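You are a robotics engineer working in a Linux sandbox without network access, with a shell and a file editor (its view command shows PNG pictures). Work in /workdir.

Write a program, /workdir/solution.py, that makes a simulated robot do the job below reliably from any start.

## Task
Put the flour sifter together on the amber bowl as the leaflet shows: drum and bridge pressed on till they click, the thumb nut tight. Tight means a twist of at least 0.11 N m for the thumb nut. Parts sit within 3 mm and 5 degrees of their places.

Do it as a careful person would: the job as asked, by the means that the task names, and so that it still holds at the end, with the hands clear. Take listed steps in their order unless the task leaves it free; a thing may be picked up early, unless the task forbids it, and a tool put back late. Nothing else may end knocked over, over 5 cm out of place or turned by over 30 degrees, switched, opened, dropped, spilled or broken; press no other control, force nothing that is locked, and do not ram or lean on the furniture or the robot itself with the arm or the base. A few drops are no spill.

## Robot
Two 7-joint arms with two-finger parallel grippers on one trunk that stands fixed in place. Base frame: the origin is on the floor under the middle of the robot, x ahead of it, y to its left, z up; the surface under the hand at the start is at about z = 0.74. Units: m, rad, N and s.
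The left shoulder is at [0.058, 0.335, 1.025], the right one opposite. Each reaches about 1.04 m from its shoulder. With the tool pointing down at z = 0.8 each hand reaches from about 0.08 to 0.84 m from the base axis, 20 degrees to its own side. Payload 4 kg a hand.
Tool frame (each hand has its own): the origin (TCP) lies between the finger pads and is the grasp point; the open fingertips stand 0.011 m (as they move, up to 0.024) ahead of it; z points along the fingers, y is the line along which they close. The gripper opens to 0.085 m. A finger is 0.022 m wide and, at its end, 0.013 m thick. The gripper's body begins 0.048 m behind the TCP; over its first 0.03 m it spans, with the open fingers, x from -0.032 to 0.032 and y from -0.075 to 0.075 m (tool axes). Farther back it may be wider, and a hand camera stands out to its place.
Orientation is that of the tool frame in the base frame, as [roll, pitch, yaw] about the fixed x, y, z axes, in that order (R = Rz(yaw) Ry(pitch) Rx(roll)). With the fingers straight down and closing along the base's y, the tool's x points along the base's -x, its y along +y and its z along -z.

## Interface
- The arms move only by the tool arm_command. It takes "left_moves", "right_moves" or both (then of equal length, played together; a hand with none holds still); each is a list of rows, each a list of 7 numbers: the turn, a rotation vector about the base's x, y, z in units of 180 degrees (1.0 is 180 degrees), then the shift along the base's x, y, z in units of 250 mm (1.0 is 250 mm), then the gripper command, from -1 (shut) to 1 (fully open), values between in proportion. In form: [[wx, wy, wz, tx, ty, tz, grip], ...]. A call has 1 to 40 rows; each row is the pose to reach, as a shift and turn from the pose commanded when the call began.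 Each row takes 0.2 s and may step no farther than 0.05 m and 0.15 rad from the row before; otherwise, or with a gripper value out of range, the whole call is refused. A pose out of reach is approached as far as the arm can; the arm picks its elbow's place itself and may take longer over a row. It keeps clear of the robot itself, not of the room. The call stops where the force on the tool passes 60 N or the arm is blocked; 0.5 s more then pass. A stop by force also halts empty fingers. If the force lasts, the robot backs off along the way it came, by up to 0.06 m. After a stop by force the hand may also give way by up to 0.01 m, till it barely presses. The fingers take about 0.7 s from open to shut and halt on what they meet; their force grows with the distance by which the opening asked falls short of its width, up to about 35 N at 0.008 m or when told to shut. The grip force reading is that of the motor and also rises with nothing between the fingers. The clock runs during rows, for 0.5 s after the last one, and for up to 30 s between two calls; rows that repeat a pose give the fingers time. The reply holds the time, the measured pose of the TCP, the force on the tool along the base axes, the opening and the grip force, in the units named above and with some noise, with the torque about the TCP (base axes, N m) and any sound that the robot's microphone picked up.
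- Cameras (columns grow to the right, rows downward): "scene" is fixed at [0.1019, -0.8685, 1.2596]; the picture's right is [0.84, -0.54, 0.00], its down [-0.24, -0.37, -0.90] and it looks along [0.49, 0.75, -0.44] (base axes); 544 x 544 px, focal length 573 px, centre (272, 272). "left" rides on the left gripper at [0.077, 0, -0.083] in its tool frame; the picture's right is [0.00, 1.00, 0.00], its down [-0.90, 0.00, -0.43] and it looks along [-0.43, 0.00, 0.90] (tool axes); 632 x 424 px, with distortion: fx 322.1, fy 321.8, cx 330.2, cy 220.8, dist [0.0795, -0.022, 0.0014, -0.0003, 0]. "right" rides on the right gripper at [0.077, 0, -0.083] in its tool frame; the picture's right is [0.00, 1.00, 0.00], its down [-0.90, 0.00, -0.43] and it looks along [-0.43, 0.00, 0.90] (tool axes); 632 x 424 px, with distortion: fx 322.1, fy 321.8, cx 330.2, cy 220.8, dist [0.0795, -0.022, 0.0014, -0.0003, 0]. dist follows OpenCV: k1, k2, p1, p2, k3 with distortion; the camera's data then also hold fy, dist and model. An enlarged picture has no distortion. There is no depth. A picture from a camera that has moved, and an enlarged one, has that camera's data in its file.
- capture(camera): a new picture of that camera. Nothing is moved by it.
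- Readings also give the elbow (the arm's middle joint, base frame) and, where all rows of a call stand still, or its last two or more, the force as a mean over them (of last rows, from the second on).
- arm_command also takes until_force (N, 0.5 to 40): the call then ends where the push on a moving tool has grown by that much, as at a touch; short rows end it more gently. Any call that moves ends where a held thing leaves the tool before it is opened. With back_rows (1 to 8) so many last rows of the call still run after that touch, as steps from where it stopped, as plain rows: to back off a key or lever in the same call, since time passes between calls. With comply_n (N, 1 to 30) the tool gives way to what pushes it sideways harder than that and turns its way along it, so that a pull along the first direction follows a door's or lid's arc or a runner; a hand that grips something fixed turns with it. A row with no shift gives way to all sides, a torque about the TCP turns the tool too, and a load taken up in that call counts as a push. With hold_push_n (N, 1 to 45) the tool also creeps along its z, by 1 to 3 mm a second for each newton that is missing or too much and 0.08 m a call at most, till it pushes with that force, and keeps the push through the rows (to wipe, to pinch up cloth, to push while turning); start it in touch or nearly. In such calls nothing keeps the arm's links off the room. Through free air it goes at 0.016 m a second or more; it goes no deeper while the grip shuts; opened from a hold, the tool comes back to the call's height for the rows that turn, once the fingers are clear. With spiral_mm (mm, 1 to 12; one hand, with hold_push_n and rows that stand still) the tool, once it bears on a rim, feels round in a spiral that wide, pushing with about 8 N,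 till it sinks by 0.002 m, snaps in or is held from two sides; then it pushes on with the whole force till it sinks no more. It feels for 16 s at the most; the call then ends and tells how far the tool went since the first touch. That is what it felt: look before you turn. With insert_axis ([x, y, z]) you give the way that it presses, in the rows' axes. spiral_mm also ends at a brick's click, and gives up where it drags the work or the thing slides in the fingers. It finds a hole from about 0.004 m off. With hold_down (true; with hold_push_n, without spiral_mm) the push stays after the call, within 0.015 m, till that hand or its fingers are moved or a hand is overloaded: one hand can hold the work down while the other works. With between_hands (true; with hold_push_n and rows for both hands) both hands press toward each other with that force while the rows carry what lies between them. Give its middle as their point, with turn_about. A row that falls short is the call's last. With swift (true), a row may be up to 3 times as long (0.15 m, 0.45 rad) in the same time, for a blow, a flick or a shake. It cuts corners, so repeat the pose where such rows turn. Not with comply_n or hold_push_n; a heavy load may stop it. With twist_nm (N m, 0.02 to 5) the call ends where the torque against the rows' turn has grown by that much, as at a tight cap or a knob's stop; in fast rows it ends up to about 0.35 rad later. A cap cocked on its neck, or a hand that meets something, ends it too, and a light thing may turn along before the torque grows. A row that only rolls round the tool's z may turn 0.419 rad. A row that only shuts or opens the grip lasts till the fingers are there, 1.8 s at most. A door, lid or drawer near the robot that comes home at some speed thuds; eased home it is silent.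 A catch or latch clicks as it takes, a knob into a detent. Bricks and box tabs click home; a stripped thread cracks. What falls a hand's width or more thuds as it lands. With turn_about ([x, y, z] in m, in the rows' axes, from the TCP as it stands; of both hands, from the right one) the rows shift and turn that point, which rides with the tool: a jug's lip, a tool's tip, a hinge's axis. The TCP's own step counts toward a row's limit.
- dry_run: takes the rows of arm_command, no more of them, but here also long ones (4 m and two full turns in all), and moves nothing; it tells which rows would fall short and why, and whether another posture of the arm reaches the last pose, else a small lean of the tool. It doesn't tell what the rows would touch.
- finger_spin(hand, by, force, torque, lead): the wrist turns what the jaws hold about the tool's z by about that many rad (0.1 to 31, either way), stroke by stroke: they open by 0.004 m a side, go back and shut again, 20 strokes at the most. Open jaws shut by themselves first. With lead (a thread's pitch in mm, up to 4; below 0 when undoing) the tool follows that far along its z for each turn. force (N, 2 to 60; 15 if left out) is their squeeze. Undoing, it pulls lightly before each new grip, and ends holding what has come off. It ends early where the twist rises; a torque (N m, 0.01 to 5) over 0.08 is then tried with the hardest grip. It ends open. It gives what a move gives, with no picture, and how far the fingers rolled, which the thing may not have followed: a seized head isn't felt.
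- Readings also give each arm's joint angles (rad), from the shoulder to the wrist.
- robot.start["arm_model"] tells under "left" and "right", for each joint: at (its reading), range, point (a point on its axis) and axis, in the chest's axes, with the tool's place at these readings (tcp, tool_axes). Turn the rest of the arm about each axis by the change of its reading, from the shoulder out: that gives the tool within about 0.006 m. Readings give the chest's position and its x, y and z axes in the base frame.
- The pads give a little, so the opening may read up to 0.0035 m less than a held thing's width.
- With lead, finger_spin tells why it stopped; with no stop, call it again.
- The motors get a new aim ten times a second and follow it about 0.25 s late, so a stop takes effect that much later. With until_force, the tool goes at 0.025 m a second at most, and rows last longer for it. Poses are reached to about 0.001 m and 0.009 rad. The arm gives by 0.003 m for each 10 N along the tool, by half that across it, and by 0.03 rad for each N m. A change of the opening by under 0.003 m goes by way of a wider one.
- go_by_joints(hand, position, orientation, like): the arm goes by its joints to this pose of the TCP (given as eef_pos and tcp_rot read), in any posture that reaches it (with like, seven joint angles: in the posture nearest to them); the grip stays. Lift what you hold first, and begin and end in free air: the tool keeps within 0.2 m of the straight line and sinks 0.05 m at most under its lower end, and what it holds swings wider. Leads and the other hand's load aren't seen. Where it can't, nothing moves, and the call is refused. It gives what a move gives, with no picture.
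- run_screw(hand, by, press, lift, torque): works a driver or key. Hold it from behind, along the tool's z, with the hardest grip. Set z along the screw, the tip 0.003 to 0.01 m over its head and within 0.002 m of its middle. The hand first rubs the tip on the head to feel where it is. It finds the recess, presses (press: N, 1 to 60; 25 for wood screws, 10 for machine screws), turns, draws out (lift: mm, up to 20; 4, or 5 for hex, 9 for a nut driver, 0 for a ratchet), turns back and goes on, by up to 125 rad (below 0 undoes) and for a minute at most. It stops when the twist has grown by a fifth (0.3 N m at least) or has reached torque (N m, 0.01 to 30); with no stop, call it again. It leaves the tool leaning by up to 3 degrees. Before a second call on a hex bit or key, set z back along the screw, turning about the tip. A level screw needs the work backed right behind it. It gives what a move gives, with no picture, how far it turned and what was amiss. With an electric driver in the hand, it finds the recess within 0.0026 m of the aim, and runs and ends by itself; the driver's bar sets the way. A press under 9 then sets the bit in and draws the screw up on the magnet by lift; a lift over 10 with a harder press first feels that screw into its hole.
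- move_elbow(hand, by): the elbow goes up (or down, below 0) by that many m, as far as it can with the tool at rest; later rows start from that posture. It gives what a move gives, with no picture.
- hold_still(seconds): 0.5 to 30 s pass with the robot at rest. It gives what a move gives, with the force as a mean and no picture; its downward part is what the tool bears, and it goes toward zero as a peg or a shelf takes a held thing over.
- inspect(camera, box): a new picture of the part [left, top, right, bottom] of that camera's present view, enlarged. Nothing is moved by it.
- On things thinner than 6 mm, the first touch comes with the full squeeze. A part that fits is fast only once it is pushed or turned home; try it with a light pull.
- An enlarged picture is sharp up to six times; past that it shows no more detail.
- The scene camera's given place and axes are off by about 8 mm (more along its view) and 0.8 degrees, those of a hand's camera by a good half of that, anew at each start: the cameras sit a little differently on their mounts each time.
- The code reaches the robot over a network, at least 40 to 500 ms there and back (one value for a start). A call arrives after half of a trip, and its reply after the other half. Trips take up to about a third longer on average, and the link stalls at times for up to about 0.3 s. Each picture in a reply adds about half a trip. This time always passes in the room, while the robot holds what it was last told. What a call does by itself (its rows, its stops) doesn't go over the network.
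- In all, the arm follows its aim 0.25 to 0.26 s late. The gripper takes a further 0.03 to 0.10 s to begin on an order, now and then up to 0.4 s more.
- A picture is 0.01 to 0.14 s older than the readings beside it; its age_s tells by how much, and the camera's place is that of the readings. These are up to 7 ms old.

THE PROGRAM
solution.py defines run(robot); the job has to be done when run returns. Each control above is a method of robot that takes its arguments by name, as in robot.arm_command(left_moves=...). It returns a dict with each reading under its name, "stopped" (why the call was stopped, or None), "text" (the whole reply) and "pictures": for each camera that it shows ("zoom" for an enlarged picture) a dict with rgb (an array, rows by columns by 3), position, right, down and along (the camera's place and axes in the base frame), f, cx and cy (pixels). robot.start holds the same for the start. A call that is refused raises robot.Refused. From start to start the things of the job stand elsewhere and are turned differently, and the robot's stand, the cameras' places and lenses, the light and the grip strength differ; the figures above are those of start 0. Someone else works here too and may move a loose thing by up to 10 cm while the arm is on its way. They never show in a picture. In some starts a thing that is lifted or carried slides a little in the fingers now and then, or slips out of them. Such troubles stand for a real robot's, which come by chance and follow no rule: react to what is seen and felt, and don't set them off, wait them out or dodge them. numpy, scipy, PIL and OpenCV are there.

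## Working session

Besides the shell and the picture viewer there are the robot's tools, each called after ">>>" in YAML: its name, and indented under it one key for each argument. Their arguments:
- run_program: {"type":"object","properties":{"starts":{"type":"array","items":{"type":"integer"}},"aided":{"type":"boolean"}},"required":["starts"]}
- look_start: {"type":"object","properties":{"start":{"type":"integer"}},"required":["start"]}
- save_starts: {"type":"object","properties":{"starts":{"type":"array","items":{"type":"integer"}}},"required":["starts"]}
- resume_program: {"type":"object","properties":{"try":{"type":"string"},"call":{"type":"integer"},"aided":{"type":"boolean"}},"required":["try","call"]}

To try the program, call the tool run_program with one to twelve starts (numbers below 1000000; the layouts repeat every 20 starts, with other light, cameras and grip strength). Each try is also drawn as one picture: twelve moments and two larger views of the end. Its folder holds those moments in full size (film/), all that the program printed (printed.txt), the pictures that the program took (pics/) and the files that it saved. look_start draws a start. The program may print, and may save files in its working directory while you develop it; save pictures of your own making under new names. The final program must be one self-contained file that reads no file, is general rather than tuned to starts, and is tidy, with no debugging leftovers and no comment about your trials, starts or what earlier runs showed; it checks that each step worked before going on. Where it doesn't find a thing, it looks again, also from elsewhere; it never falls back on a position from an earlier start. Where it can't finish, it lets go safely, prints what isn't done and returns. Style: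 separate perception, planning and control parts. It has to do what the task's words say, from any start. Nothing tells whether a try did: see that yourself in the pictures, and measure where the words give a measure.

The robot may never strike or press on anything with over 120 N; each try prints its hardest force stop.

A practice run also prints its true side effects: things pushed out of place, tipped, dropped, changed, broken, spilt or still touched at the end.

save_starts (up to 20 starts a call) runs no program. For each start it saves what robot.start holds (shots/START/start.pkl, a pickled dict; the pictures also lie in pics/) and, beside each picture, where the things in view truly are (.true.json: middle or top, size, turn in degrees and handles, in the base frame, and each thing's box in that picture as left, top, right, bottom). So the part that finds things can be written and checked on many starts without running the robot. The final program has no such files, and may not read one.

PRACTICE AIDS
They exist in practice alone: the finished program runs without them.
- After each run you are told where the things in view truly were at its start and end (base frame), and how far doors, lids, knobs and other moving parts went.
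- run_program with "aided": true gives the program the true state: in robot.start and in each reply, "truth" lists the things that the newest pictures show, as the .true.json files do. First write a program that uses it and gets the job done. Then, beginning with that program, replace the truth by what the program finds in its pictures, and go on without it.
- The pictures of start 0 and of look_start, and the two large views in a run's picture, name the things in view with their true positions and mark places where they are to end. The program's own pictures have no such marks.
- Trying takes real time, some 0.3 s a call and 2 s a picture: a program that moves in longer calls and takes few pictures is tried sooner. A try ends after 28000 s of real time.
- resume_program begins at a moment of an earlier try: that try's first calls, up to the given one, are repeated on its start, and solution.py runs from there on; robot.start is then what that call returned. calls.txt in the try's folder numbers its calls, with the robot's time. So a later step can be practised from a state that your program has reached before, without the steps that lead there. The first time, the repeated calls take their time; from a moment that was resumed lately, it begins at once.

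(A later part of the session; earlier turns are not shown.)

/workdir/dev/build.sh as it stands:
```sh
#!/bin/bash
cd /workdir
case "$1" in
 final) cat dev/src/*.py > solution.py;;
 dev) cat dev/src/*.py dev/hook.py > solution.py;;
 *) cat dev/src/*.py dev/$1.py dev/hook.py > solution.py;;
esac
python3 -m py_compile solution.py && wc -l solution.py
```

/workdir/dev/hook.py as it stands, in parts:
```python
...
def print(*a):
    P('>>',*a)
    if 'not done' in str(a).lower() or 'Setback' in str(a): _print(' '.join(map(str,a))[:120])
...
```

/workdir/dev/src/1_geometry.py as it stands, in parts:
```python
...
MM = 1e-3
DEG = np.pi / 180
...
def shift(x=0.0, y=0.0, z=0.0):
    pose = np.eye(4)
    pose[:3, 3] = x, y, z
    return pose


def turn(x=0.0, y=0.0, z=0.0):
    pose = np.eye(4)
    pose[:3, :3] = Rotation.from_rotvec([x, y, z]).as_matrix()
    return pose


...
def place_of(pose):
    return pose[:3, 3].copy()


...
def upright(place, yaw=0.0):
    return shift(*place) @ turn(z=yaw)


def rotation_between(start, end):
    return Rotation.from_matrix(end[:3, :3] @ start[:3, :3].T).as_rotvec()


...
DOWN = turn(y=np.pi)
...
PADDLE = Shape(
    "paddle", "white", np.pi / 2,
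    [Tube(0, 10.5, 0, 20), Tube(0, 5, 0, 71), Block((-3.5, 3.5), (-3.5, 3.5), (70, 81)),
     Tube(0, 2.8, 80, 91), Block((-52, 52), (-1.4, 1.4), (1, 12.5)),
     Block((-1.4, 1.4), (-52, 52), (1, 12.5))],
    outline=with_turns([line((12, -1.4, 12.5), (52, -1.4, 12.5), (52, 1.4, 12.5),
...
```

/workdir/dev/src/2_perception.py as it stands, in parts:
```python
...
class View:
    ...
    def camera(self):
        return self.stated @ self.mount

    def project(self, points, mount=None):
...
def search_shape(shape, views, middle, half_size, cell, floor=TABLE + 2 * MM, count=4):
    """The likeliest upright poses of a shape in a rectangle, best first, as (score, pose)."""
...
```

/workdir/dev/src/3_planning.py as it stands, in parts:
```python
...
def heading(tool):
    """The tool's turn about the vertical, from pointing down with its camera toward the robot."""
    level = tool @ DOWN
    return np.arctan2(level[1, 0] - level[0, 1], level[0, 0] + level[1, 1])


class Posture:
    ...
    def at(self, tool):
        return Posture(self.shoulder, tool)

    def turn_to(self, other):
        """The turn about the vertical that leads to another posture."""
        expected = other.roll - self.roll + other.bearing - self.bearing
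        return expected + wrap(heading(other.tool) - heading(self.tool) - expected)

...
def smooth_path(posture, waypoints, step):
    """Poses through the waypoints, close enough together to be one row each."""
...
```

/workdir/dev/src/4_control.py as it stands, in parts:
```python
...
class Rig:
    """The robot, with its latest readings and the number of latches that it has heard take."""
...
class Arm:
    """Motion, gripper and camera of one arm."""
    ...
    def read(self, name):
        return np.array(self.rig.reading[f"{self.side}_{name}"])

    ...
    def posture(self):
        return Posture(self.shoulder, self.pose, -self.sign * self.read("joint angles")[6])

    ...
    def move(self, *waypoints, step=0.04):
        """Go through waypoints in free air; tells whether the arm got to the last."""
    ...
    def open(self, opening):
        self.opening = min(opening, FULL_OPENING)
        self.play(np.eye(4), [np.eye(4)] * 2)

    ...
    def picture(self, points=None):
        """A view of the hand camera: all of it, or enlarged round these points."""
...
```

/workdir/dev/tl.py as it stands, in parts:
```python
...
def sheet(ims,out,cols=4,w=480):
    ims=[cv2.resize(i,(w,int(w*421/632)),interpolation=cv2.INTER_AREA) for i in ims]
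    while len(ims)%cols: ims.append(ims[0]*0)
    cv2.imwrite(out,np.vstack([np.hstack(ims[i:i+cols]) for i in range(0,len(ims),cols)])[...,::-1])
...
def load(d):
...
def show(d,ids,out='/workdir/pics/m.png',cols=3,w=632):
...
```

```bash
cd /workdir/dev; f=../runs/022_start109/out.txt; n=$(grep -n "Setback: go_by" $f | sed -n 2p | cut -d: -f1); sed -n "$((n-9)),$((n+3))p" $f | sed 's/arm_co //' | cut -c1-420; grep -B3 -A3 "was blocked" $f | head -8 | cut -c1-400;  f=../runs/022_start116/out.txt; grep -E "fit#.*paddle|survey" $f | head -18 | cut -c1-230
```

```text
    fit#137 paddle v[75, 76] at[454.5 104.3 806.3] yaw90.2 tilt0.7 d[ 0.5 -0.3 -0.2 -0.6 -0.2 -0.2] sup0.85 col0.47
>> checked crank [ 0.    0.    0.98 -7.16 -1.02  0.06]
   TRUE crank [0.453, 0.132, 0.893] 90.0 8 [0.87, 0.916]
  option left 0.1 [  0.  -0.  26.   0.   0. 150.]
  option right 0.1 [  0.  -0.  26.   0.   0. 150.]
>> grasp thumb nut left
  c245 t559 r 16  p[ 421.  -481.4  998.7] f[-0.7, -0.1, -0.1] w50.1 q[-0.5  0.3 -0.2  1.7  0.   1.2  0.4] 
  c246 t563 l 17  p[207.   35.6 970.1] f[-0.2, 0.8, 0.0] w45.9 q[ 1.3  0.3 -0.4  2.1  0.7  1.2 -1.5] | left hand out of reach, approached as far as the arm can: row 14 (row 14: the arm would meet the robot's body; short by 0.009 m and 0.017 rad)
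  c247 t566 l 2  p[ 205.6   34.6 1023.2] f[-0.5, 0.4, -0.5] w45.9 q[ 0.9  0.3 -0.9  1.9  0.7  1.4 -1.5] 
>> Setback: go_by_joints was refused: it found no way there; nothing moved.
  c248 t567 l 2  p[ 205.6   34.6 1023.1] f[-0.6, -0.8, 0.6] w59.7 q[ 0.9  0.3 -0.9  1.9  0.7  1.4 -1.5] 
  c249 t570 l 4  p[ 203.8   35.7 1064. ] f[-0.8, 0.5, 0.5] w59.7 q[ 0.6  0.3 -1.3  1.8  0.8  1.6 -1.6] 
  c250 t575 l 14  p[ 428.   474.4 1055.5] f[-1.1, -0.4, -0.2] w59.7 q[ 0.   0.2  0.9  1.8 -0.7  1.3  1. ] 
  c278 t637 arm_co l 8  p[ 490.9   91.4 1098.5] f[0.0, 0.1, 0.0] w73.7 q[ 0.7  0.3  0.5  1.3 -0.3  1.4 -0.3] 
  c280 t641 arm_co l 12  p[420.6 480.6 999.1] f[-0.7, -0.4, 0.4] w73.7 q[ 0.1  0.3  0.7  1.8 -0.2  1.2  0.6] 
  c281 t642 arm_co r 5  p[ 421.6 -488.5 1084.8] f[0.0, -0.5, 0.5] w50.1 q[-0.8  0.2 -0.1  1.6 -0.4  1.4  0.8] 
  c283 t644 arm_co r 5  p[ 478.  -379.1 1105.6] f[-0.3, -0.5, 0.8] w50.1 q[-0.3  0.2 -0.2  1.4 -0.   1.4  0.1] | the right forearm leant on something, up to 15 N / stops so far: 1 / stopped in row 5 (right hand): the arm was blocked; the commanded pose is now the measured one
>> Setback: the right arm was stopped on its way: stopped in row 5 (right hand): the arm was blocked; the commanded pose is now the measured one.
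  c284 t646 arm_co r 2  p[ 478.2 -379.1 1106. ] f[0.3, 0.8, 0.5] w63.8 q[-0.3  0.2 -0.2  1.4 -0.   1.4  0.1] | the right forearm leant on something, up to 7 N / stops so far: 1
  c285 t647 arm_co r 4  p[ 470.8 -376.5 1106. ] f[0.0, -0.1, 0.2] w63.8 q[-0.3  0.2 -0.2  1.4 -0.   1.4  0.1] | the right forearm leant on something, up to 61 N / hardest press of base, trunk or arm so far: 60 N / stops so far: 2 / stopped in row 3 (right hand): the arm was blocked (forearm on something outside); the commanded pose is now the measured one
  c286 t648 arm_co r 5  p[ 422.1 -480.6 1000.4] f[-0.5, -0.4, -0.9] w63.8 q[-0.5  0.3 -0.1  1.7  0.   1.2  0.4] | the right forearm leant on something, up to 10 N / hardest press of base, trunk or arm so far: 60 N / stops so far: 2
    fit#46 paddle v[1, 2, 3, 4, 12, 13, 14, 15] at[680.3 450.3 741.7] yaw86.6 tilt0.6 d[ 0.3  2.3 -0.3 -0.2 -0.5 -2.6] sup0.37 col0.60
    fit#47 paddle v[1, 2, 3, 4, 12, 13, 14, 15] at[ 620.3 -431.7  741. ] yaw1.5 tilt0.2 d[ 0.3 -1.7 -1.  -0.2 -0.1 -1.8] sup0.43 col0.59
    fit#48 paddle v[1, 2, 3, 4, 12, 13, 14, 15] at[534.1 451.4 741.7] yaw88.7 tilt0.9 d[ 0.1  1.4 -0.3  0.1 -0.9 -0.5] sup0.37 col0.72
    fit#49 paddle v[1, 2, 3, 4, 12, 13, 14, 15] at[627.8 451.3 741.9] yaw88.4 tilt0.4 d[-0.2  3.3 -0.1 -0.4 -0.  -0.9] sup0.36 col0.60
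>> survey {'colla': [504, 290, 743], 'mesh ': [696, 336, 744], 'drum': [509, -252, 743], 'paddl': None, 'bridg': [584, 488, 743], 'crank': [628, -376, 744], 'thumb': [690, -173, 743], 'bowl': [637, 35, 740], 'tray': [612, 317, 740
    fit#90 paddle v[41, 42, 43, 44, 45, 46, 47, 48] at[662.1 450.8 741.8] yaw89.0 tilt0.4 d[ 0.1  0.8 -0.2  0.2 -0.4 -0.2] sup0.42 col0.64
    fit#91 paddle v[41, 42, 43, 44, 45, 46, 47, 48] at[ 583.9 -432.4  740.8] yaw0.2 tilt0.1 d[-0.1 -0.4 -1.2 -0.   0.1  0.2] sup0.36 col0.65
    fit#92 paddle v[41, 42, 43, 44, 45, 46, 47, 48] at[532.5 449.7 741.6] yaw86.8 tilt0.8 d[ 0.5  1.7 -0.4 -0.3 -0.8  0.9] sup0.40 col0.72
    fit#93 paddle v[41, 42, 43, 44, 45, 46, 47, 48] at[680.5 718.6 742. ] yaw70.0 tilt1.3 d[-1.5  0.6 -0.  -0.4 -1.2  0.6] sup0.41 col0.82
>> survey {'paddl': None, 'bridg': [583, 487, 744], 'crank': [628, -376, 744], 'thumb': None, 'bowl': [637, 34, 740], 'colla': [637, 34, 790], 'mesh ': [637, 34, 802], 'drum': [637, 34, 806], 'tray': [309, 281, 740]}
    fit#102 paddle v[49, 50, 51, 52, 53, 54, 55, 56] at[ 722.4 -282.9  742.8] yaw17.7 tilt0.1 d[ 0.4 -0.9  0.8  0.1  0.   1.2] sup0.89 col0.86
    fit#103 paddle v[49, 50, 51, 52, 53, 54, 55, 56] at[680.2 450.2 741.7] yaw86.0 tilt1.7 d[ 0.2  4.2 -0.3 -1.7 -0.5  0.1] sup0.37 col0.56
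    fit#104 paddle v[49, 50, 51, 52, 53, 54, 55, 56] at[609.  452.5 741.7] yaw90.4 tilt1.5 d[ 1.   4.5 -0.3 -1.2  0.9  1.2] sup0.35 col0.65
    fit#105 paddle v[49, 50, 51, 52, 53, 54, 55, 56] at[728.5 706.4 742. ] yaw72.1 tilt0.9 d[-1.5  0.4 -0.  -0.3 -0.8 -0.6] sup0.33 col0.83
>> survey {'paddl': [722, -283, 743], 'bridg': [583, 487, 744], 'crank': [628, -376, 744], 'thumb': [690, -174, 744], 'bowl': [636, 34, 740], 'colla': [636, 34, 790], 'mesh ': [636, 34, 803], 'drum': [636, 34, 806], 'tray': [621, 
    fit#112 paddle v[57] at[ 722.6 -283.7  742.3] yaw17.6 tilt0.6 d[ 0.2 -0.8 -0.5 -0.8  0.  -0.1] sup0.86 col0.56
    fit#113 paddle v[58] at[ 722.2 -282.8  742.2] yaw17.5 tilt0.1 d[-0.5  0.9 -0.   0.6 -0.1 -0. ] sup0.85 col0.21
    fit#114 paddle v[57, 58] at[ 722.5 -283.   743.5] yaw17.5 tilt0.1 d[ 0.4 -0.2  1.3  0.1  0.2  0. ] sup0.86 col0.40
```

```bash
cd /workdir/dev; ls ../runs/022_start109/film | head -20; cat tl.py; cat mont.py
```

```text
00_0s.png
01_29s.png
02_61s.png
03_94s.png
04_152s.png
05_193s.png
06_282s.png
07_354s.png
08_441s.png
09_551s.png
10_689s.png
11_811s.png
import sys, pickle, time, glob, os
import numpy as np
np.set_printoptions(precision=2, suppress=True, linewidth=220)
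exec(''.join(open(f).read() for f in sorted(glob.glob('/workdir/dev/src/[0-3]_*.py'))))
SH={'bowl':BOWL,'collar':COLLAR,'disc':MESH,'drum':DRUM,'paddle':PADDLE,'bridge':BRIDGE,'crank':CRANK,'nut':NUT,'tray':TRAY}
def true_pose(t):
    n=t['name'].split()[-1]; c=np.array(t['centre'],float); c[2]-=t['size'][2]/2; y=t['yaw']*DEG
    if t['tilt']==0: c[2]=t['foot_top_z'][0]
    if n=='tray': y+=np.pi/2
    return upright(c,y)@{'drum':shift(0,-.0185,0),'crank':shift(-.0247,0,0)}.get(n,np.eye(4))
def draw(view,shape,pose,others=(),im=None,col=(0,255,0)):
    im=view.rgb.copy() if im is None else im
    t=trace_edges(view,shape,pose,4,others)
    if t:
        w,c=nearest_peaks(t.response); k=w.shape[1]//2
        for p,a,b in zip(t.pixels,w[:,k],c[:,k]):
            cv2.circle(im,(int(p[0]*16),int(p[1]*16)),12,col if b*np.exp(-.5*a*a)>.2 else (255,0,255),-1,cv2.LINE_AA,4)
    return im
def sheet(ims,out,cols=4,w=480):
    ims=[cv2.resize(i,(w,int(w*421/632)),interpolation=cv2.INTER_AREA) for i in ims]
    while len(ims)%cols: ims.append(ims[0]*0)
    cv2.imwrite(out,np.vstack([np.hstack(ims[i:i+cols]) for i in range(0,len(ims),cols)])[...,::-1])
def six(a,b):
    return np.r_[(place_of(b)-place_of(a))/MM,rotation_between(a,b)/DEG]
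NAMES={s.name:s for s in SH.values()}
def load(d):
    V,L=pickle.load(open(d+'/log.pkl','rb'))
    class Lazy(dict):
        def __missing__(self,i):
            r=V[i]; c=r['stated']
            pic=dict(rgb=cv2.imdecode(np.frombuffer(r['png'],np.uint8),1),position=c[:3,3],right=c[:3,0],down=c[:3,1],along=c[:3,2],f=r['focal'][0],fy=r['focal'][1],cx=r['centre'][0]+.5,cy=r['centre'][1]+.5,dist=r['lens'])
            v=View(pic,r['mount'],r['width']); v.truth=r['truth']; v.side=r['side']; v.id=i; self[i]=v; return v
    z=Lazy(); z.raw=V
    return z,L
def show(d,ids,out='/workdir/pics/m.png',cols=3,w=632):
    V,L=load(d); ims=[]
    for i in ids:
        if isinstance(i,str): im=V[int(i[1:])].rgb.copy(); cv2.putText(im,i,(4,14),0,.5,(255,255,0)); ims.append(im); continue
        l=L[i]
        for k in l['views']:
            S=NAMES.get(l['shape']) or [s for s in globals().values() if isinstance(s,Shape) and s.name==l['shape']][0]
            im=draw(V[k],S,l['fit'][0],[(NAMES[n],p) for n,p in l['others'] if n in NAMES]); cv2.putText(im,f"#{i} {l['shape']} v{k}",(4,14),0,.5,(255,255,0)); ims.append(im)
    sheet(ims,out,cols,w)
import sys
from PIL import Image, ImageDraw
def mont(files,out,cols=3,w=None,rot=0,label=True):
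    ims=[Image.open(f).convert('RGB').rotate(rot) for f in files]
    if w: ims=[i.resize((w,int(i.height*w/i.width)),Image.LANCZOS) for i in ims]
    W=max(i.width for i in ims);H=max(i.height for i in ims)
    rows=(len(ims)+cols-1)//cols
    M=Image.new('RGB',(W*cols,H*rows))
    for k,i in enumerate(ims):
        if label: ImageDraw.Draw(i).text((3,3),'/'.join(files[k].split('/')[-3:]),fill=(255,255,0))
        M.paste(i,((k%cols)*W,(k//cols)*H))
    M.save(out)
if __name__=='__main__':
    out=sys.argv[1];cols=int(sys.argv[2]);w=int(sys.argv[3]);rot=int(sys.argv[4])
    mont(sys.argv[5:],out,cols,w or None,rot)
```

View /workdir/runs/022_start109/film.png

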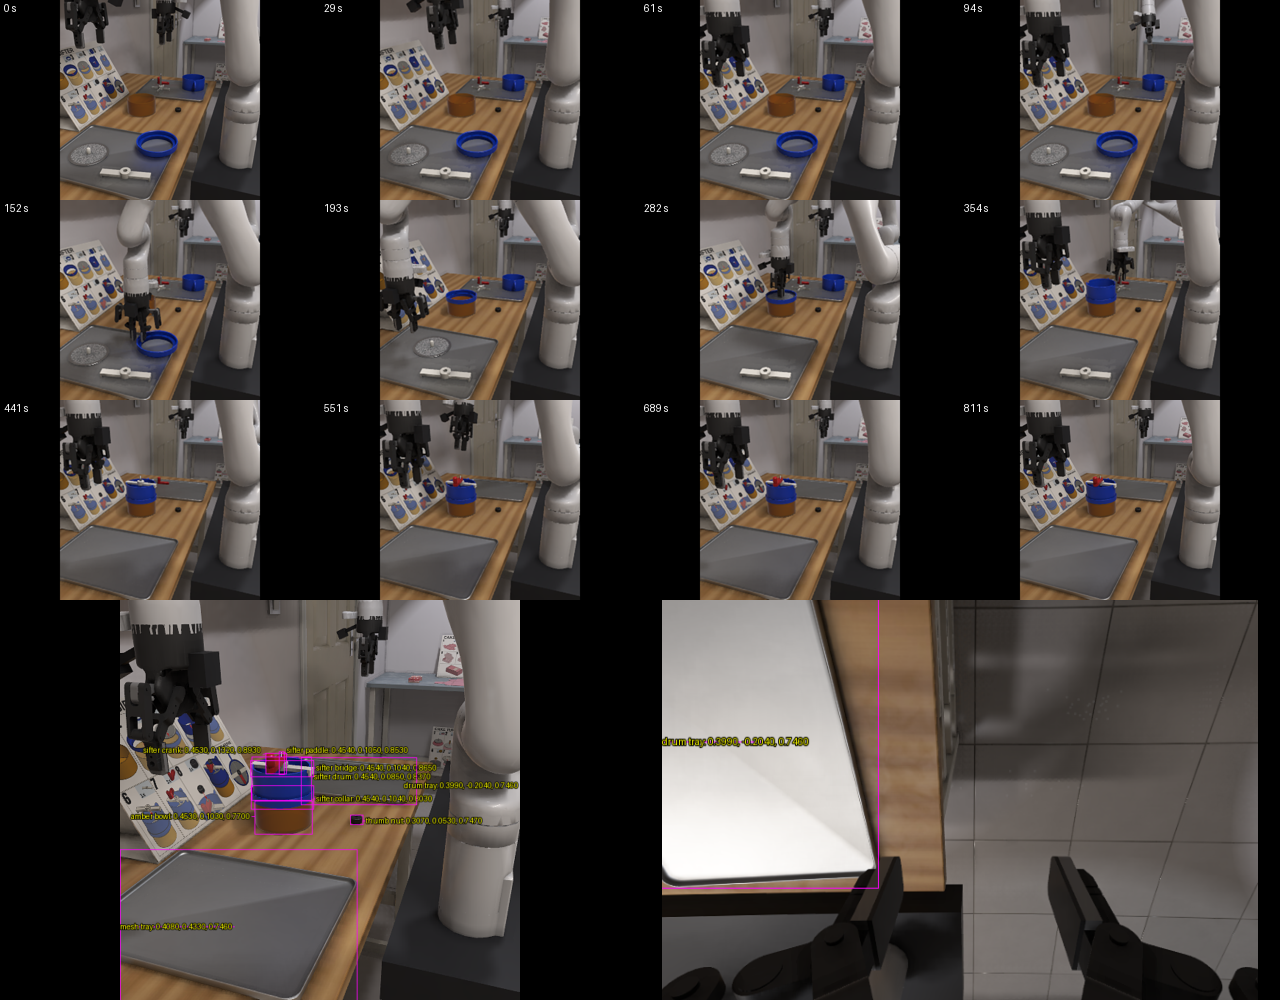

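```bash
cd /workdir/dev; cat > e11.py <<'E'

def run(robot):
    rig = Rig(robot); L = Arm(rig, 'left')
    level = lambda x, y, z: shift(x, y, z) @ turn(y=-80 * DEG) @ DOWN
    for p in ((0.42, 0.2, 1.0), (0.42, 0.2, 1.25)):
        L.move(level(*p)); L.picture()
E
./build.sh e11
```

```text
1526 solution.py
```

>>> run_program:
  starts: [9,15,2,1]
  aided: true

```text
start 9: the program ran to its end; ended at 11 s after 5 calls; force stops 0; side effects: none; picture: runs/023_start9/film.png
truly, at the start (base frame, m): amber bowl middle [0.454, 0.103, 0.77], turned 140.0 degrees; sifter collar middle [0.296, 0.351, 0.757], turned 45.0 degrees; mesh disc middle [0.479, 0.45, 0.754], turned 11.0 degrees; sifter paddle middle [0.464, -0.18, 0.79], turned 89.0 degrees; sifter crank middle [0.483, -0.28, 0.762], turned 3.0 degrees; sifter drum middle [0.301, -0.242, 0.775], turned 17.0 degrees; sifter bridge middle [0.327, 0.508, 0.755], turned 11.0 degrees; thumb nut middle [0.307, 0.053, 0.747], turned 57.0 degrees; mesh tray middle [0.408, 0.433, 0.746], turned -90.0 degrees; drum tray middle [0.399, -0.204, 0.746], turned -87.0 degrees; sifter leaflet middle [0.693, 0.134, 0.873], turned -89.0 degrees
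truly, at the end (base frame, m): amber bowl middle [0.454, 0.103, 0.77], turned 140.0 degrees; sifter collar middle [0.296, 0.351, 0.757], turned 45.0 degrees; mesh disc middle [0.479, 0.45, 0.754], turned 11.0 degrees; sifter paddle middle [0.464, -0.18, 0.79], turned 89.0 degrees; sifter crank middle [0.483, -0.28, 0.762], turned 3.0 degrees; sifter drum middle [0.301, -0.242, 0.775], turned 17.0 degrees; sifter bridge middle [0.327, 0.508, 0.755], turned 11.0 degrees; thumb nut middle [0.307, 0.053, 0.747], turned 57.0 degrees; mesh tray middle [0.408, 0.433, 0.746], turned -90.0 degrees; drum tray middle [0.399, -0.204, 0.746], turned -87.0 degrees; sifter leaflet middle [0.693, 0.134, 0.873], turned -89.0 degrees

start 15: the program ran to its end; ended at 12 s after 5 calls; force stops 0; side effects: none; picture: runs/023_start15/film.png
truly, at the start (base frame, m): amber bowl middle [0.515, 0.142, 0.77], turned 62.0 degrees; sifter collar middle [0.331, 0.347, 0.757], turned 122.0 degrees; mesh disc middle [0.532, 0.314, 0.754], turned 84.0 degrees; sifter paddle middle [0.551, -0.254, 0.79], turned -163.0 degrees; sifter crank middle [0.436, -0.409, 0.758], turned 5.0 degrees; sifter drum middle [0.373, -0.197, 0.775], turned -179.0 degrees; sifter bridge middle [0.485, 0.512, 0.756], turned -27.0 degrees; thumb nut middle [0.533, 0.023, 0.747], turned 19.0 degrees; mesh tray middle [0.442, 0.39, 0.746], turned -90.0 degrees; drum tray middle [0.451, -0.221, 0.746], turned -89.0 degrees; sifter leaflet middle [0.742, 0.06, 0.873], turned -90.0 degrees
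truly, at the end (base frame, m): amber bowl middle [0.515, 0.142, 0.77], turned 62.0 degrees; sifter collar middle [0.331, 0.347, 0.757], turned 122.0 degrees; mesh disc middle [0.532, 0.314, 0.754], turned 84.0 degrees; sifter paddle middle [0.551, -0.254, 0.79], turned -163.0 degrees; sifter crank middle [0.436, -0.409, 0.758], turned 5.0 degrees; sifter drum middle [0.373, -0.197, 0.775], turned -179.0 degrees; sifter bridge middle [0.485, 0.512, 0.756], turned -27.0 degrees; thumb nut middle [0.533, 0.023, 0.747], turned 19.0 degrees; mesh tray middle [0.442, 0.39, 0.746], turned -90.0 degrees; drum tray middle [0.451, -0.221, 0.746], turned -89.0 degrees; sifter leaflet middle [0.742, 0.06, 0.873], turned -90.0 degrees

start 2: the program ran to its end; ended at 7 s after 4 calls; force stops 0; side effects: none; picture: runs/023_start2/film.png
truly, at the start (base frame, m): amber bowl middle [0.429, -0.078, 0.77], turned 112.0 degrees; sifter collar middle [0.376, 0.181, 0.757], turned -89.0 degrees; mesh disc middle [0.54, 0.2, 0.754], turned 17.0 degrees; sifter paddle middle [0.527, -0.312, 0.79], turned 57.0 degrees; sifter crank middle [0.4, -0.345, 0.762], turned 140.0 degrees; sifter drum middle [0.337, -0.459, 0.775], turned 87.0 degrees; sifter bridge middle [0.536, 0.306, 0.755], turned -176.0 degrees; thumb nut middle [0.602, -0.507, 0.751], turned -96.0 degrees; mesh tray middle [0.454, 0.222, 0.746], turned -89.0 degrees; sifter leaflet middle [0.747, -0.04, 0.873], turned -89.0 degrees; drum tray middle [0.46, -0.395, 0.746], turned -90.0 degrees
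truly, at the end (base frame, m): amber bowl middle [0.429, -0.078, 0.77], turned 112.0 degrees; sifter collar middle [0.376, 0.181, 0.757], turned -89.0 degrees; mesh disc middle [0.54, 0.2, 0.754], turned 17.0 degrees; sifter paddle middle [0.527, -0.312, 0.79], turned 57.0 degrees; sifter crank middle [0.4, -0.345, 0.762], turned 140.0 degrees; sifter drum middle [0.337, -0.459, 0.775], turned 87.0 degrees; sifter bridge middle [0.536, 0.306, 0.755], turned -176.0 degrees; thumb nut middle [0.602, -0.507, 0.751], turned -96.0 degrees; sifter leaflet middle [0.747, -0.04, 0.873], turned -89.0 degrees; drum tray middle [0.46, -0.395, 0.746], turned -90.0 degrees

start 1: the program ran to its end; ended at 6 s after 4 calls; force stops 0; side effects: none; picture: runs/023_start1/film.png
truly, at the start (base frame, m): amber bowl middle [0.511, 0.041, 0.77], turned 173.0 degrees; sifter collar middle [0.355, 0.295, 0.757], turned -179.0 degrees; mesh disc middle [0.54, 0.247, 0.754], turned 30.0 degrees; sifter paddle middle [0.545, -0.245, 0.79], turned -45.0 degrees; sifter crank middle [0.352, -0.079, 0.758], turned -21.0 degrees; sifter drum middle [0.382, -0.269, 0.775], turned -180.0 degrees; sifter bridge middle [0.575, 0.373, 0.756], turned -178.0 degrees; thumb nut middle [0.449, -0.4, 0.751], turned -89.0 degrees; mesh tray middle [0.46, 0.315, 0.746], turned -90.0 degrees; drum tray middle [0.46, -0.295, 0.746], turned -90.0 degrees; sifter leaflet middle [0.742, 0.01, 0.873], turned -90.0 degrees
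truly, at the end (base frame, m): amber bowl middle [0.511, 0.041, 0.77], turned 173.0 degrees; sifter collar middle [0.355, 0.295, 0.757], turned -179.0 degrees; mesh disc middle [0.54, 0.247, 0.754], turned 30.0 degrees; sifter paddle middle [0.545, -0.245, 0.79], turned -45.0 degrees; sifter crank middle [0.352, -0.079, 0.758], turned -21.0 degrees; sifter drum middle [0.382, -0.269, 0.775], turned -180.0 degrees; sifter bridge middle [0.575, 0.373, 0.756], turned -178.0 degrees; thumb nut middle [0.449, -0.4, 0.751], turned -89.0 degrees; drum tray middle [0.46, -0.295, 0.746], turned -90.0 degrees; sifter leaflet middle [0.742, 0.01, 0.873], turned -90.0 degrees
```

```bash
cd /workdir/dev; cat ../runs/023_start9/out.txt | cut -c1-250; OMP_NUM_THREADS=1 python3 - <<'E'
exec(open('/workdir/dev/tl.py').read())
ims=[]
for s in (9,15,2,1):
    V,L=load(f'/workdir/runs/023_start{s}'); ims+=[V[1].rgb,V[2].rgb]
sheet(ims,'/workdir/pics/m.png',4,400)
E
```

```text
  c1 t6 arm_co l 25  p[ 481.   372.1 1003.6] f[0.0, 0.3, 0.1] w85.4 q[-0.1  0.8  0.1  1.  -0.1  2.  -0.1] 
  c2 t9 arm_co l 24  p[ 450.8  285.6 1001.5] f[0.0, 0.5, -0.8] w85.4 q[0.7 0.7 0.2 1.5 0.6 1.7 0.7] | left hand out of reach, approached as far as the arm can: row 15 (row 15: the arm would meet the other arm; short by 0.005 m and 0.087 rad)
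  c4 t10 arm_co l 16  p[ 450.8  285.7 1002.6] f[0.2, 0.9, -0.2] w85.4 q[0.7 0.7 0.2 1.5 0.6 1.7 0.7] | left hand out of reach, approached as far as the arm can: row 1 (row 1: the arm would meet the other arm; short by 0.008 m and 0.052 rad)
```

View /workdir/pics/m.png

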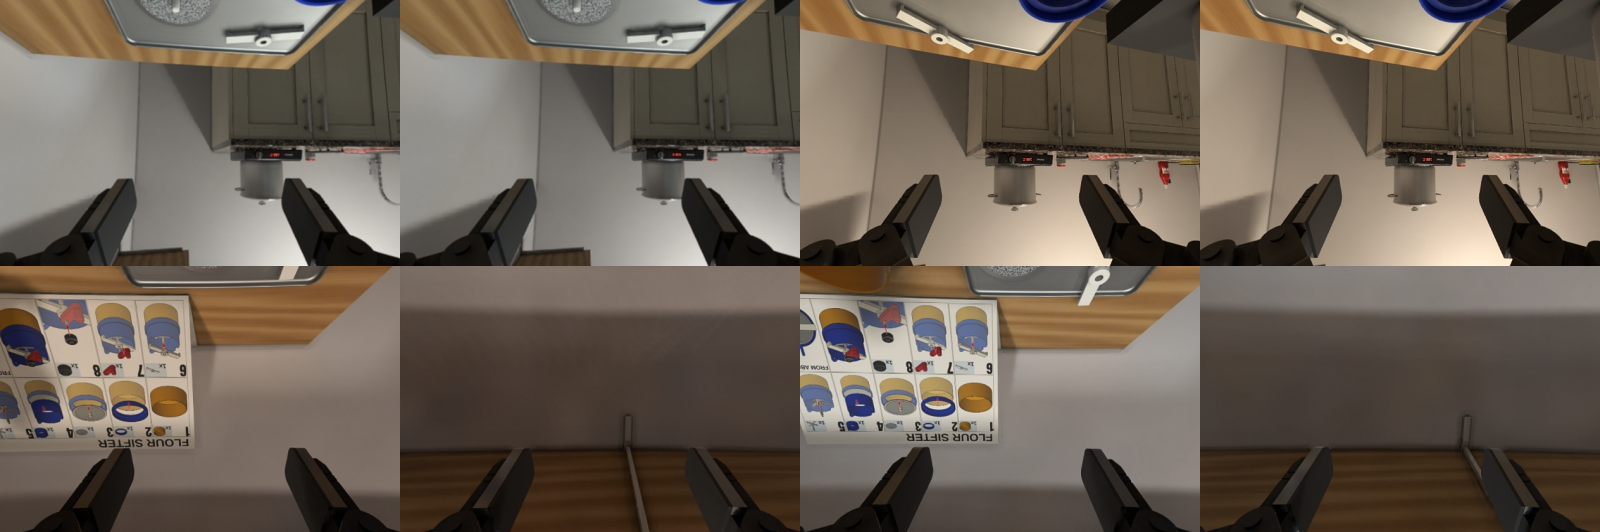

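```bash
cd /workdir/dev; OMP_NUM_THREADS=1 python3 - <<'E'
exec(open('/workdir/dev/tl.py').read())
def ray(v,u,r):
    K=np.array([[v.focal[0],0,v.centre[0]],[0,v.focal[1],v.centre[1]],[0,0,1]])
    x,y=cv2.undistortPoints(np.array([[[u,r]]],float),K,np.array(v.lens))[0,0]
    return v.camera[:3,3], v.camera[:3,:3]@[x,y,1]
for s,rt in ((2,78),(1,82)):
    V,L=load(f'/workdir/runs/023_start{s}')
    g=V[1].rgb[:,400:440].astype(float).mean(1); k=100+np.argmax(np.linalg.norm(np.diff(g[100:150],axis=0),axis=1))
    o,d=ray(V[1],420,k+.5); w=o+d*(0.74-o[2])/d[2]
    g=V[2].rgb[:,280:320].astype(float).mean(1); k=270+np.argmax(np.linalg.norm(np.diff(g[270:320],axis=0),axis=1))
    o,d=ray(V[2],300,k+.5); print(s,'table back',w,'shelf junction',[(o+d*(w[0]+e-o[0])/d[0]) for e in (0,0.02,0.04)])
    o,d=ray(V[2],300,423); print(' bottom row ray at z 1.46',o+d*(1.46-o[2])/d[2])
E
cat > hi.py <<'E'
import sys,re,glob,numpy as np
for d in sorted(glob.glob('/workdir/runs/'+sys.argv[1])):
    z=[(float(m.group(3)),float(m.group(1))) for m in re.finditer(r' p\[ *([\d.-]+) +([\d.-]+) +([\d.-]+) *\]',open(d+'/out.txt').read())]
    print(d[-8:],sorted(z)[-3:])
E
python3 hi.py '017*'; grep -E "c28[1-6] " ../runs/022_start109/out.txt | cut -c1-110; grep -c . ../runs/022_start109/calls.txt; ls ../runs/022_start109/
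```

```text
2 table back [0.85 0.35 0.74] shelf junction [array([0.85, 0.15, 1.47]), array([0.87, 0.15, 1.48]), array([0.89, 0.15, 1.49])]
 bottom row ray at z 1.46 [0.58 0.17 1.46]
1 table back [0.85 0.4  0.74] shelf junction [array([0.85, 0.14, 1.47]), array([0.87, 0.14, 1.48]), array([0.89, 0.14, 1.49])]
 bottom row ray at z 1.46 [0.58 0.17 1.46]
start100 [(1077.2, 453.6), (1079.2, 519.2), (1104.3, 460.1)]
start101 [(1077.9, 518.0), (1077.9, 518.5), (1101.5, 423.1)]
start103 [(1077.5, 519.5), (1079.1, 459.0), (1082.0, 459.5)]
start104 [(1077.9, 437.7), (1078.0, 518.1), (1105.8, 435.0)]
start106 [(1078.4, 518.0), (1080.4, 487.2), (1104.8, 462.3)]
start116 [(1080.2, 485.2), (1080.2, 488.4), (1081.1, 485.3)]
  c281 t642 arm_co r 5  p[ 421.6 -488.5 1084.8] f[0.0, -0.5, 0.5] w50.1 q[-0.8  0.2 -0.1  1.6 -0.4  1.4  0.8] 
  c283 t644 arm_co r 5  p[ 478.  -379.1 1105.6] f[-0.3, -0.5, 0.8] w50.1 q[-0.3  0.2 -0.2  1.4 -0.   1.4  0.1]
  c284 t646 arm_co r 2  p[ 478.2 -379.1 1106. ] f[0.3, 0.8, 0.5] w63.8 q[-0.3  0.2 -0.2  1.4 -0.   1.4  0.1] |
  c285 t647 arm_co r 4  p[ 470.8 -376.5 1106. ] f[0.0, -0.1, 0.2] w63.8 q[-0.3  0.2 -0.2  1.4 -0.   1.4  0.1] 
  c286 t648 arm_co r 5  p[ 422.1 -480.6 1000.4] f[-0.5, -0.4, -0.9] w63.8 q[-0.5  0.3 -0.1  1.7  0.   1.2  0.4
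356
calls.txt
film
film.png
log.pkl
out.txt
pics
printed.txt
solution.py
```

```bash
cd /workdir/dev; OMP_NUM_THREADS=1 python3 - <<'E'
exec(open('/workdir/dev/tl.py').read())
show('/workdir/runs/022_start116',['v1','v2','v3','v4','v12','v13','v14','v15'],cols=4,w=440)
V,L=load('/workdir/runs/022_start116')
vs=[V[i] for i in (1,2,3,4,12,13,14,15)]
for v in vs[:4]: v.mount=V[41].mount
for v in vs[4:]: v.mount=V[45].mount
print([(round(s,3),(place_of(p)*1e3).round()) for s,p in search_shape(PADDLE,vs,np.array([.52,0]),np.array([.33,.72]),2*MM,count=8)])
print([(round(s,3),(place_of(p)*1e3).round()) for s,p in search_shape(PADDLE,vs,np.array([.723,-.283]),0.01,2*MM,count=1)])
for v in vs: print(v.id,[(round(s,3)) for s,p in search_shape(PADDLE,[v],np.array([.723,-.283]),0.004,2*MM,count=1)], v.project(np.array([.723,-.283,.755])).round())
E
```

```text
[(np.float64(0.351), array([680., 448., 742.])), (np.float64(0.33), array([ 620., -430.,  742.])), (np.float64(0.325), array([534., 450., 742.])), (np.float64(0.323), array([628., 448., 742.])), (np.float64(0.319), array([496., 450., 742.])), (np.float64(0.317), array([ 584., -432.,  742.])), (np.float64(0.314), array([702., 718., 742.])), (np.float64(0.306), array([690., 686., 742.]))]
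[(np.float64(0.196), array([ 719., -283.,  742.]))]
1 [np.float64(0.0)] [667.  43.]
2 [np.float64(0.0)] [961. -53.]
3 [np.float64(0.0)] [2348. -924.]
4 [np.float64(0.009)] [604. -34.]
12 [np.float64(0.194)] [271.  -2.]
13 [np.float64(0.005)] [256. -45.]
14 [np.float64(0.046)] [324. -14.]
15 [np.float64(0.0)] [609. -77.]
```

View /workdir/pics/m.png

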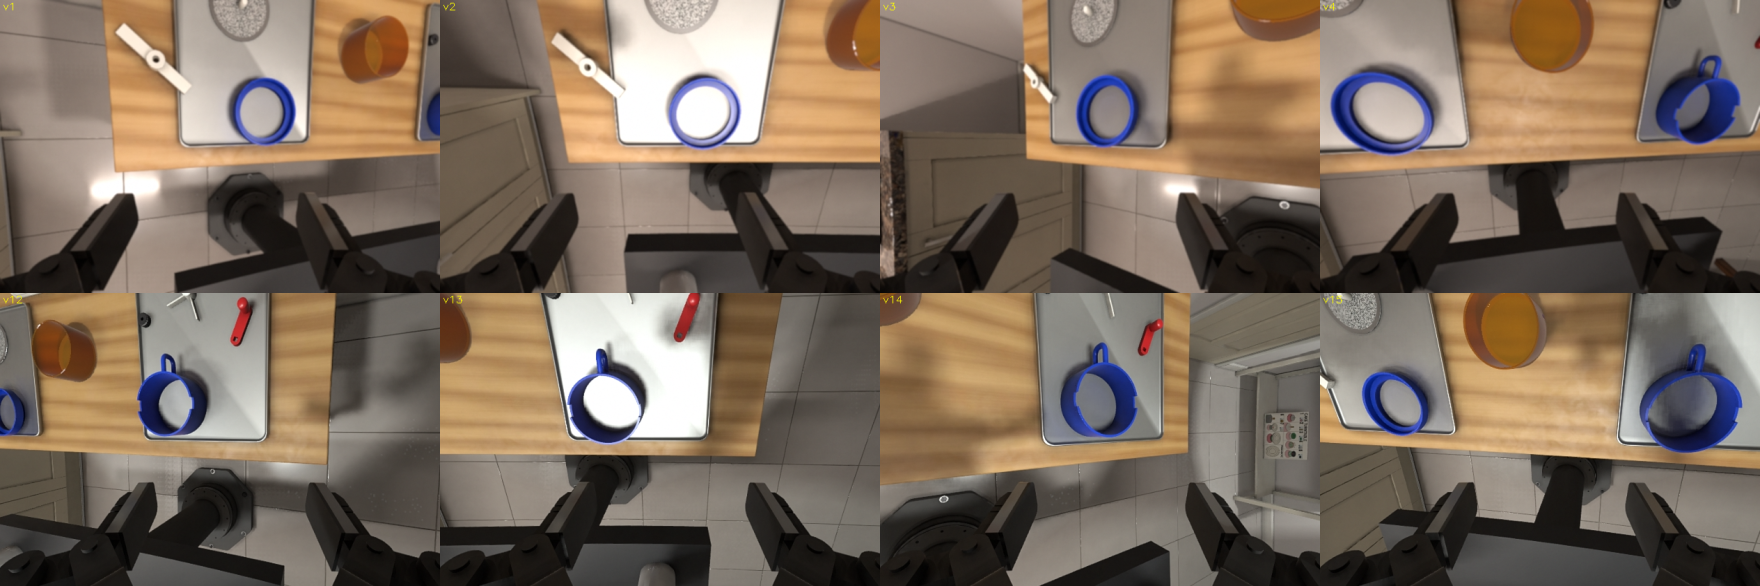

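```bash
cd /workdir/dev; cat > e12.py <<'E'

def run(robot):
    rig = Rig(robot); L = Arm(rig, 'left'); R = Arm(rig, 'right')
    R.move(upright((0.36, -0.6, 1.0), np.pi) @ DOWN)
    def dry(arm, *w):
        poses = smooth_path(arm.posture, w, 0.04)
        idx = np.unique(np.linspace(1, len(poses) - 1, 12).round().astype(int))
        rows = [[*(rotation_between(poses[0], poses[i]) / np.pi).tolist(), *((place_of(poses[i]) - place_of(poses[0])) / 0.25).tolist(), 1] for i in idx]
        r = robot.dry_run(**{arm.side + '_moves': rows})
        return r
    print(dry(L, upright((0.4, 0.1, 0.9), np.pi) @ DOWN))
    print(dry(L, upright((0.12, 0.0, 0.9), np.pi) @ DOWN))
    print(dry(L, upright((0.9, 0.0, 0.9), np.pi) @ DOWN))
    for y in (0.1, 0.0, -0.1):
      for z in (0.8, 0.95):
        for h in (np.pi, 0.3):
            print(y, z, h, [x for x in np.arange(0.14, 0.33, 0.02).round(2) if 'short' not in dry(L, upright((0.35, y, z), h) @ DOWN, upright((x, y, z), h) @ DOWN)['text'].replace('no row would fall short','')][:1])
    print([y for y in np.arange(-0.1, -0.5, -0.04).round(2) if 'meet' in dry(L, upright((0.4, y, 0.95), np.pi) @ DOWN)['text']][:1])
E
./build.sh e12
```

```text
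1538 solution.py
```

>>> run_program:
  starts: [9]
  aided: true

```text
start 9: the program ran to its end; ended at 20 s after 135 calls; force stops 0; side effects: none; picture: runs/024_start9/film.png
truly, at the start (base frame, m): amber bowl middle [0.454, 0.103, 0.77], turned 140.0 degrees; sifter collar middle [0.296, 0.351, 0.757], turned 45.0 degrees; mesh disc middle [0.479, 0.45, 0.754], turned 11.0 degrees; sifter paddle middle [0.464, -0.18, 0.79], turned 89.0 degrees; sifter crank middle [0.483, -0.28, 0.762], turned 3.0 degrees; sifter drum middle [0.301, -0.242, 0.775], turned 17.0 degrees; sifter bridge middle [0.327, 0.508, 0.755], turned 11.0 degrees; thumb nut middle [0.307, 0.053, 0.747], turned 57.0 degrees; mesh tray middle [0.408, 0.433, 0.746], turned -90.0 degrees; drum tray middle [0.399, -0.204, 0.746], turned -87.0 degrees; sifter leaflet middle [0.693, 0.134, 0.873], turned -89.0 degrees
truly, at the end (base frame, m): amber bowl middle [0.454, 0.103, 0.77], turned 140.0 degrees; sifter collar middle [0.296, 0.351, 0.757], turned 45.0 degrees; mesh disc middle [0.479, 0.45, 0.754], turned 11.0 degrees; sifter paddle middle [0.464, -0.18, 0.79], turned 89.0 degrees; sifter crank middle [0.483, -0.28, 0.762], turned 3.0 degrees; sifter drum middle [0.301, -0.242, 0.775], turned 17.0 degrees; sifter bridge middle [0.327, 0.508, 0.755], turned 11.0 degrees; thumb nut middle [0.307, 0.053, 0.747], turned 57.0 degrees; mesh tray middle [0.408, 0.433, 0.746], turned -90.0 degrees
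```

```bash
cd /workdir/dev; cat ../runs/024_start9/out.txt | cut -c1-700
```

```text
  c1 t5 arm_co r 21  p[ 358.2 -562.  1000.3] f[-1.0, -0.5, 0.3] w85.2 q[-0.1  0.2  0.7  1.8 -0.2  1.2  1.1] 
  c2 t6 arm_co r 2  p[ 358.4 -599.3  999.2] f[-0.5, -0.5, 0.3] w85.2 q[-0.2  0.3  0.8  1.7 -0.2  1.2  1. ] 
>> {'stopped': None, 'text': 'every row is in reach', 'every row is in reach': '', 'truth': [{'name': 'amber bowl', 'centre': [0.454, 0.103, 0.77], 'size': [0.12, 0.12, 0.06], 'yaw': 140.0, 'tilt': 0, 'foot_top_z': [0.74, 0.8]}, {'name': 'sifter collar', 'centre': [0.296, 0.351, 0.757], 'size': [0.129, 0.129, 0.027], 'yaw': 45.0, 'tilt': 0, 'foot_top_z': [0.744, 0.771]}, {'name': 'mesh disc', 'centre': [0.479, 0.45, 0.754], 'size': [0.12, 0.12, 0.021], 'yaw': 11.0, 'tilt': 0, 'foot_top_z': [0.744, 0.765]}, {'name': 'sifter paddle', 'centre': [0.464, -0.18, 0.79], 'size': [0.104, 0.104, 0.091], 'yaw': 89.0, 'tilt': 0, 'foot_top_z': [0.744, 0.835]}, {'name': 'sifter crank', 'centre': [0.483, -
>> {'stopped': None, 'text': 'every row is in reach', 'every row is in reach': '', 'truth': [{'name': 'amber bowl', 'centre': [0.454, 0.103, 0.77], 'size': [0.12, 0.12, 0.06], 'yaw': 140.0, 'tilt': 0, 'foot_top_z': [0.74, 0.8]}, {'name': 'sifter collar', 'centre': [0.296, 0.351, 0.757], 'size': [0.129, 0.129, 0.027], 'yaw': 45.0, 'tilt': 0, 'foot_top_z': [0.744, 0.771]}, {'name': 'mesh disc', 'centre': [0.479, 0.45, 0.754], 'size': [0.12, 0.12, 0.021], 'yaw': 11.0, 'tilt': 0, 'foot_top_z': [0.744, 0.765]}, {'name': 'sifter paddle', 'centre': [0.464, -0.18, 0.79], 'size': [0.104, 0.104, 0.091], 'yaw': 89.0, 'tilt': 0, 'foot_top_z': [0.744, 0.835]}, {'name': 'sifter crank', 'centre': [0.483, -
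>> {'stopped': None, 'text': 'left hand would fall short: row 8, 9, 10, 11, 12 (row 8: joint 4 at its end (1 is at the shoulder); short by 0.043 m and 0.209 rad; no clear posture reaches the last pose from here)', 'left hand would fall short': 'row 8, 9, 10, 11, 12 (row 8: joint 4 at its end (1 is at the shoulder); short by 0.043 m and 0.209 rad; no clear posture reaches the last pose from here)', 'truth': [{'name': 'amber bowl', 'centre': [0.454, 0.103, 0.77], 'size': [0.12, 0.12, 0.06], 'yaw': 140.0, 'tilt': 0, 'foot_top_z': [0.74, 0.8]}, {'name': 'sifter collar', 'centre': [0.296, 0.351, 0.757], 'size': [0.129, 0.129, 0.027], 'yaw': 45.0, 'tilt': 0, 'foot_top_z': [0.744, 0.771]}, {'name':
>> 0.1 0.8 3.141592653589793 [np.float64(0.14)]
>> 0.1 0.8 0.3 []
>> 0.1 0.95 3.141592653589793 [np.float64(0.14)]
>> 0.1 0.95 0.3 []
>> 0.0 0.8 3.141592653589793 [np.float64(0.14)]
>> 0.0 0.8 0.3 []
>> 0.0 0.95 3.141592653589793 [np.float64(0.14)]
>> 0.0 0.95 0.3 []
>> -0.1 0.8 3.141592653589793 [np.float64(0.14)]
>> -0.1 0.8 0.3 []
>> -0.1 0.95 3.141592653589793 [np.float64(0.14)]
>> -0.1 0.95 0.3 []
>> []
```

```bash
cd /workdir/dev; python3 - <<'E'
s=open('e12.py').read()
s=s[:s.index("    print(dry(L, upright((0.4, 0.1")]+'''    print(heading(L.pose), L.read('joint angles'), L.posture.roll, L.posture.at(L.pose).roll)
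    for h in (0.3, 0.8, 1.5, -1.5, -2.2):
        t = upright((0.35, 0.1, 0.9), h) @ DOWN
        print(h, L.posture.at(t).roll, L.posture.turn_to(L.posture.at(t)), dry(L, t)['text'])
'''
open('e12.py','w').write(s)
E
./build.sh e12
```

```text
1534 solution.py
```

>>> resume_program:
  try: "024_start9"
  call: 0
  aided: true

```text
refused: call: 1 to 135 in that try
```

```bash
cd /workdir/dev; cat ../runs/025_start9/out.txt | cut -c1-400
```

```text
cat: ../runs/025_start9/out.txt: No such file or directory
```

>>> run_program:
  starts: [9]
  aided: true

```text
start 9: the program ran to its end; ended at 6 s after 7 calls; force stops 0; side effects: none; picture: runs/025_start9/film.png
truly, at the start (base frame, m): amber bowl middle [0.454, 0.103, 0.77], turned 140.0 degrees; sifter collar middle [0.296, 0.351, 0.757], turned 45.0 degrees; mesh disc middle [0.479, 0.45, 0.754], turned 11.0 degrees; sifter paddle middle [0.464, -0.18, 0.79], turned 89.0 degrees; sifter crank middle [0.483, -0.28, 0.762], turned 3.0 degrees; sifter drum middle [0.301, -0.242, 0.775], turned 17.0 degrees; sifter bridge middle [0.327, 0.508, 0.755], turned 11.0 degrees; thumb nut middle [0.307, 0.053, 0.747], turned 57.0 degrees; mesh tray middle [0.408, 0.433, 0.746], turned -90.0 degrees; drum tray middle [0.399, -0.204, 0.746], turned -87.0 degrees; sifter leaflet middle [0.693, 0.134, 0.873], turned -89.0 degrees
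truly, at the end (base frame, m): amber bowl middle [0.454, 0.103, 0.77], turned 140.0 degrees; sifter collar middle [0.296, 0.351, 0.757], turned 45.0 degrees; mesh disc middle [0.479, 0.45, 0.754], turned 11.0 degrees; sifter paddle middle [0.464, -0.18, 0.79], turned 89.0 degrees; sifter crank middle [0.483, -0.28, 0.762], turned 3.0 degrees; sifter drum middle [0.301, -0.242, 0.775], turned 17.0 degrees; sifter bridge middle [0.327, 0.508, 0.755], turned 11.0 degrees; thumb nut middle [0.307, 0.053, 0.747], turned 57.0 degrees; mesh tray middle [0.408, 0.433, 0.746], turned -90.0 degrees
```

```bash
cd /workdir/dev; cat ../runs/025_start9/out.txt | cut -c1-400
```

```text
  c1 t5 arm_co r 21  p[ 358.3 -561.8 1000. ] f[-1.1, -0.4, 0.4] w85.2 q[-0.1  0.2  0.7  1.8 -0.2  1.2  1.1] 
  c2 t6 arm_co r 2  p[ 358.6 -599.4  999. ] f[-0.5, -0.5, 0.2] w85.2 q[-0.2  0.3  0.8  1.7 -0.2  1.2  1. ] 
>> -0.0005926535897932242 [ 0.09  0.59  0.84  1.33 -0.44  1.4  -2.4 ] 2.405 2.7702547138829936
>> 0.3 -2.15886024969222 -5.982592653589793 left hand would fall short: row 7, 8, 9, 10, 11 (row 7: joint 6, 7 at its end (1 is at the shoulder); short by 0.014 m and 1.763 rad; another posture of the arm reaches the last pose)
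>> 0.8 -1.65886024969222 -5.482592653589794 left hand would fall short: row 8, 9, 10, 11, 12 (row 8: joint 6, 7 at its end (1 is at the shoulder); short by 0.011 m and 1.658 rad; another posture of the arm reaches the last pose)
>> 1.5 -0.9588602496922201 -4.782592653589794 left hand would fall short: row 9, 10, 11, 12 (row 9: joint 6, 7 at its end (1 is at the shoulder); short by 0.013 m and 1.728 rad; another posture of the arm reaches the last pose)
>> -1.5 2.3243250574873664 -1.4994073464102065 every row is in reach
>> -2.2 1.6243250574873658 -2.199407346410207 every row is in reach
```

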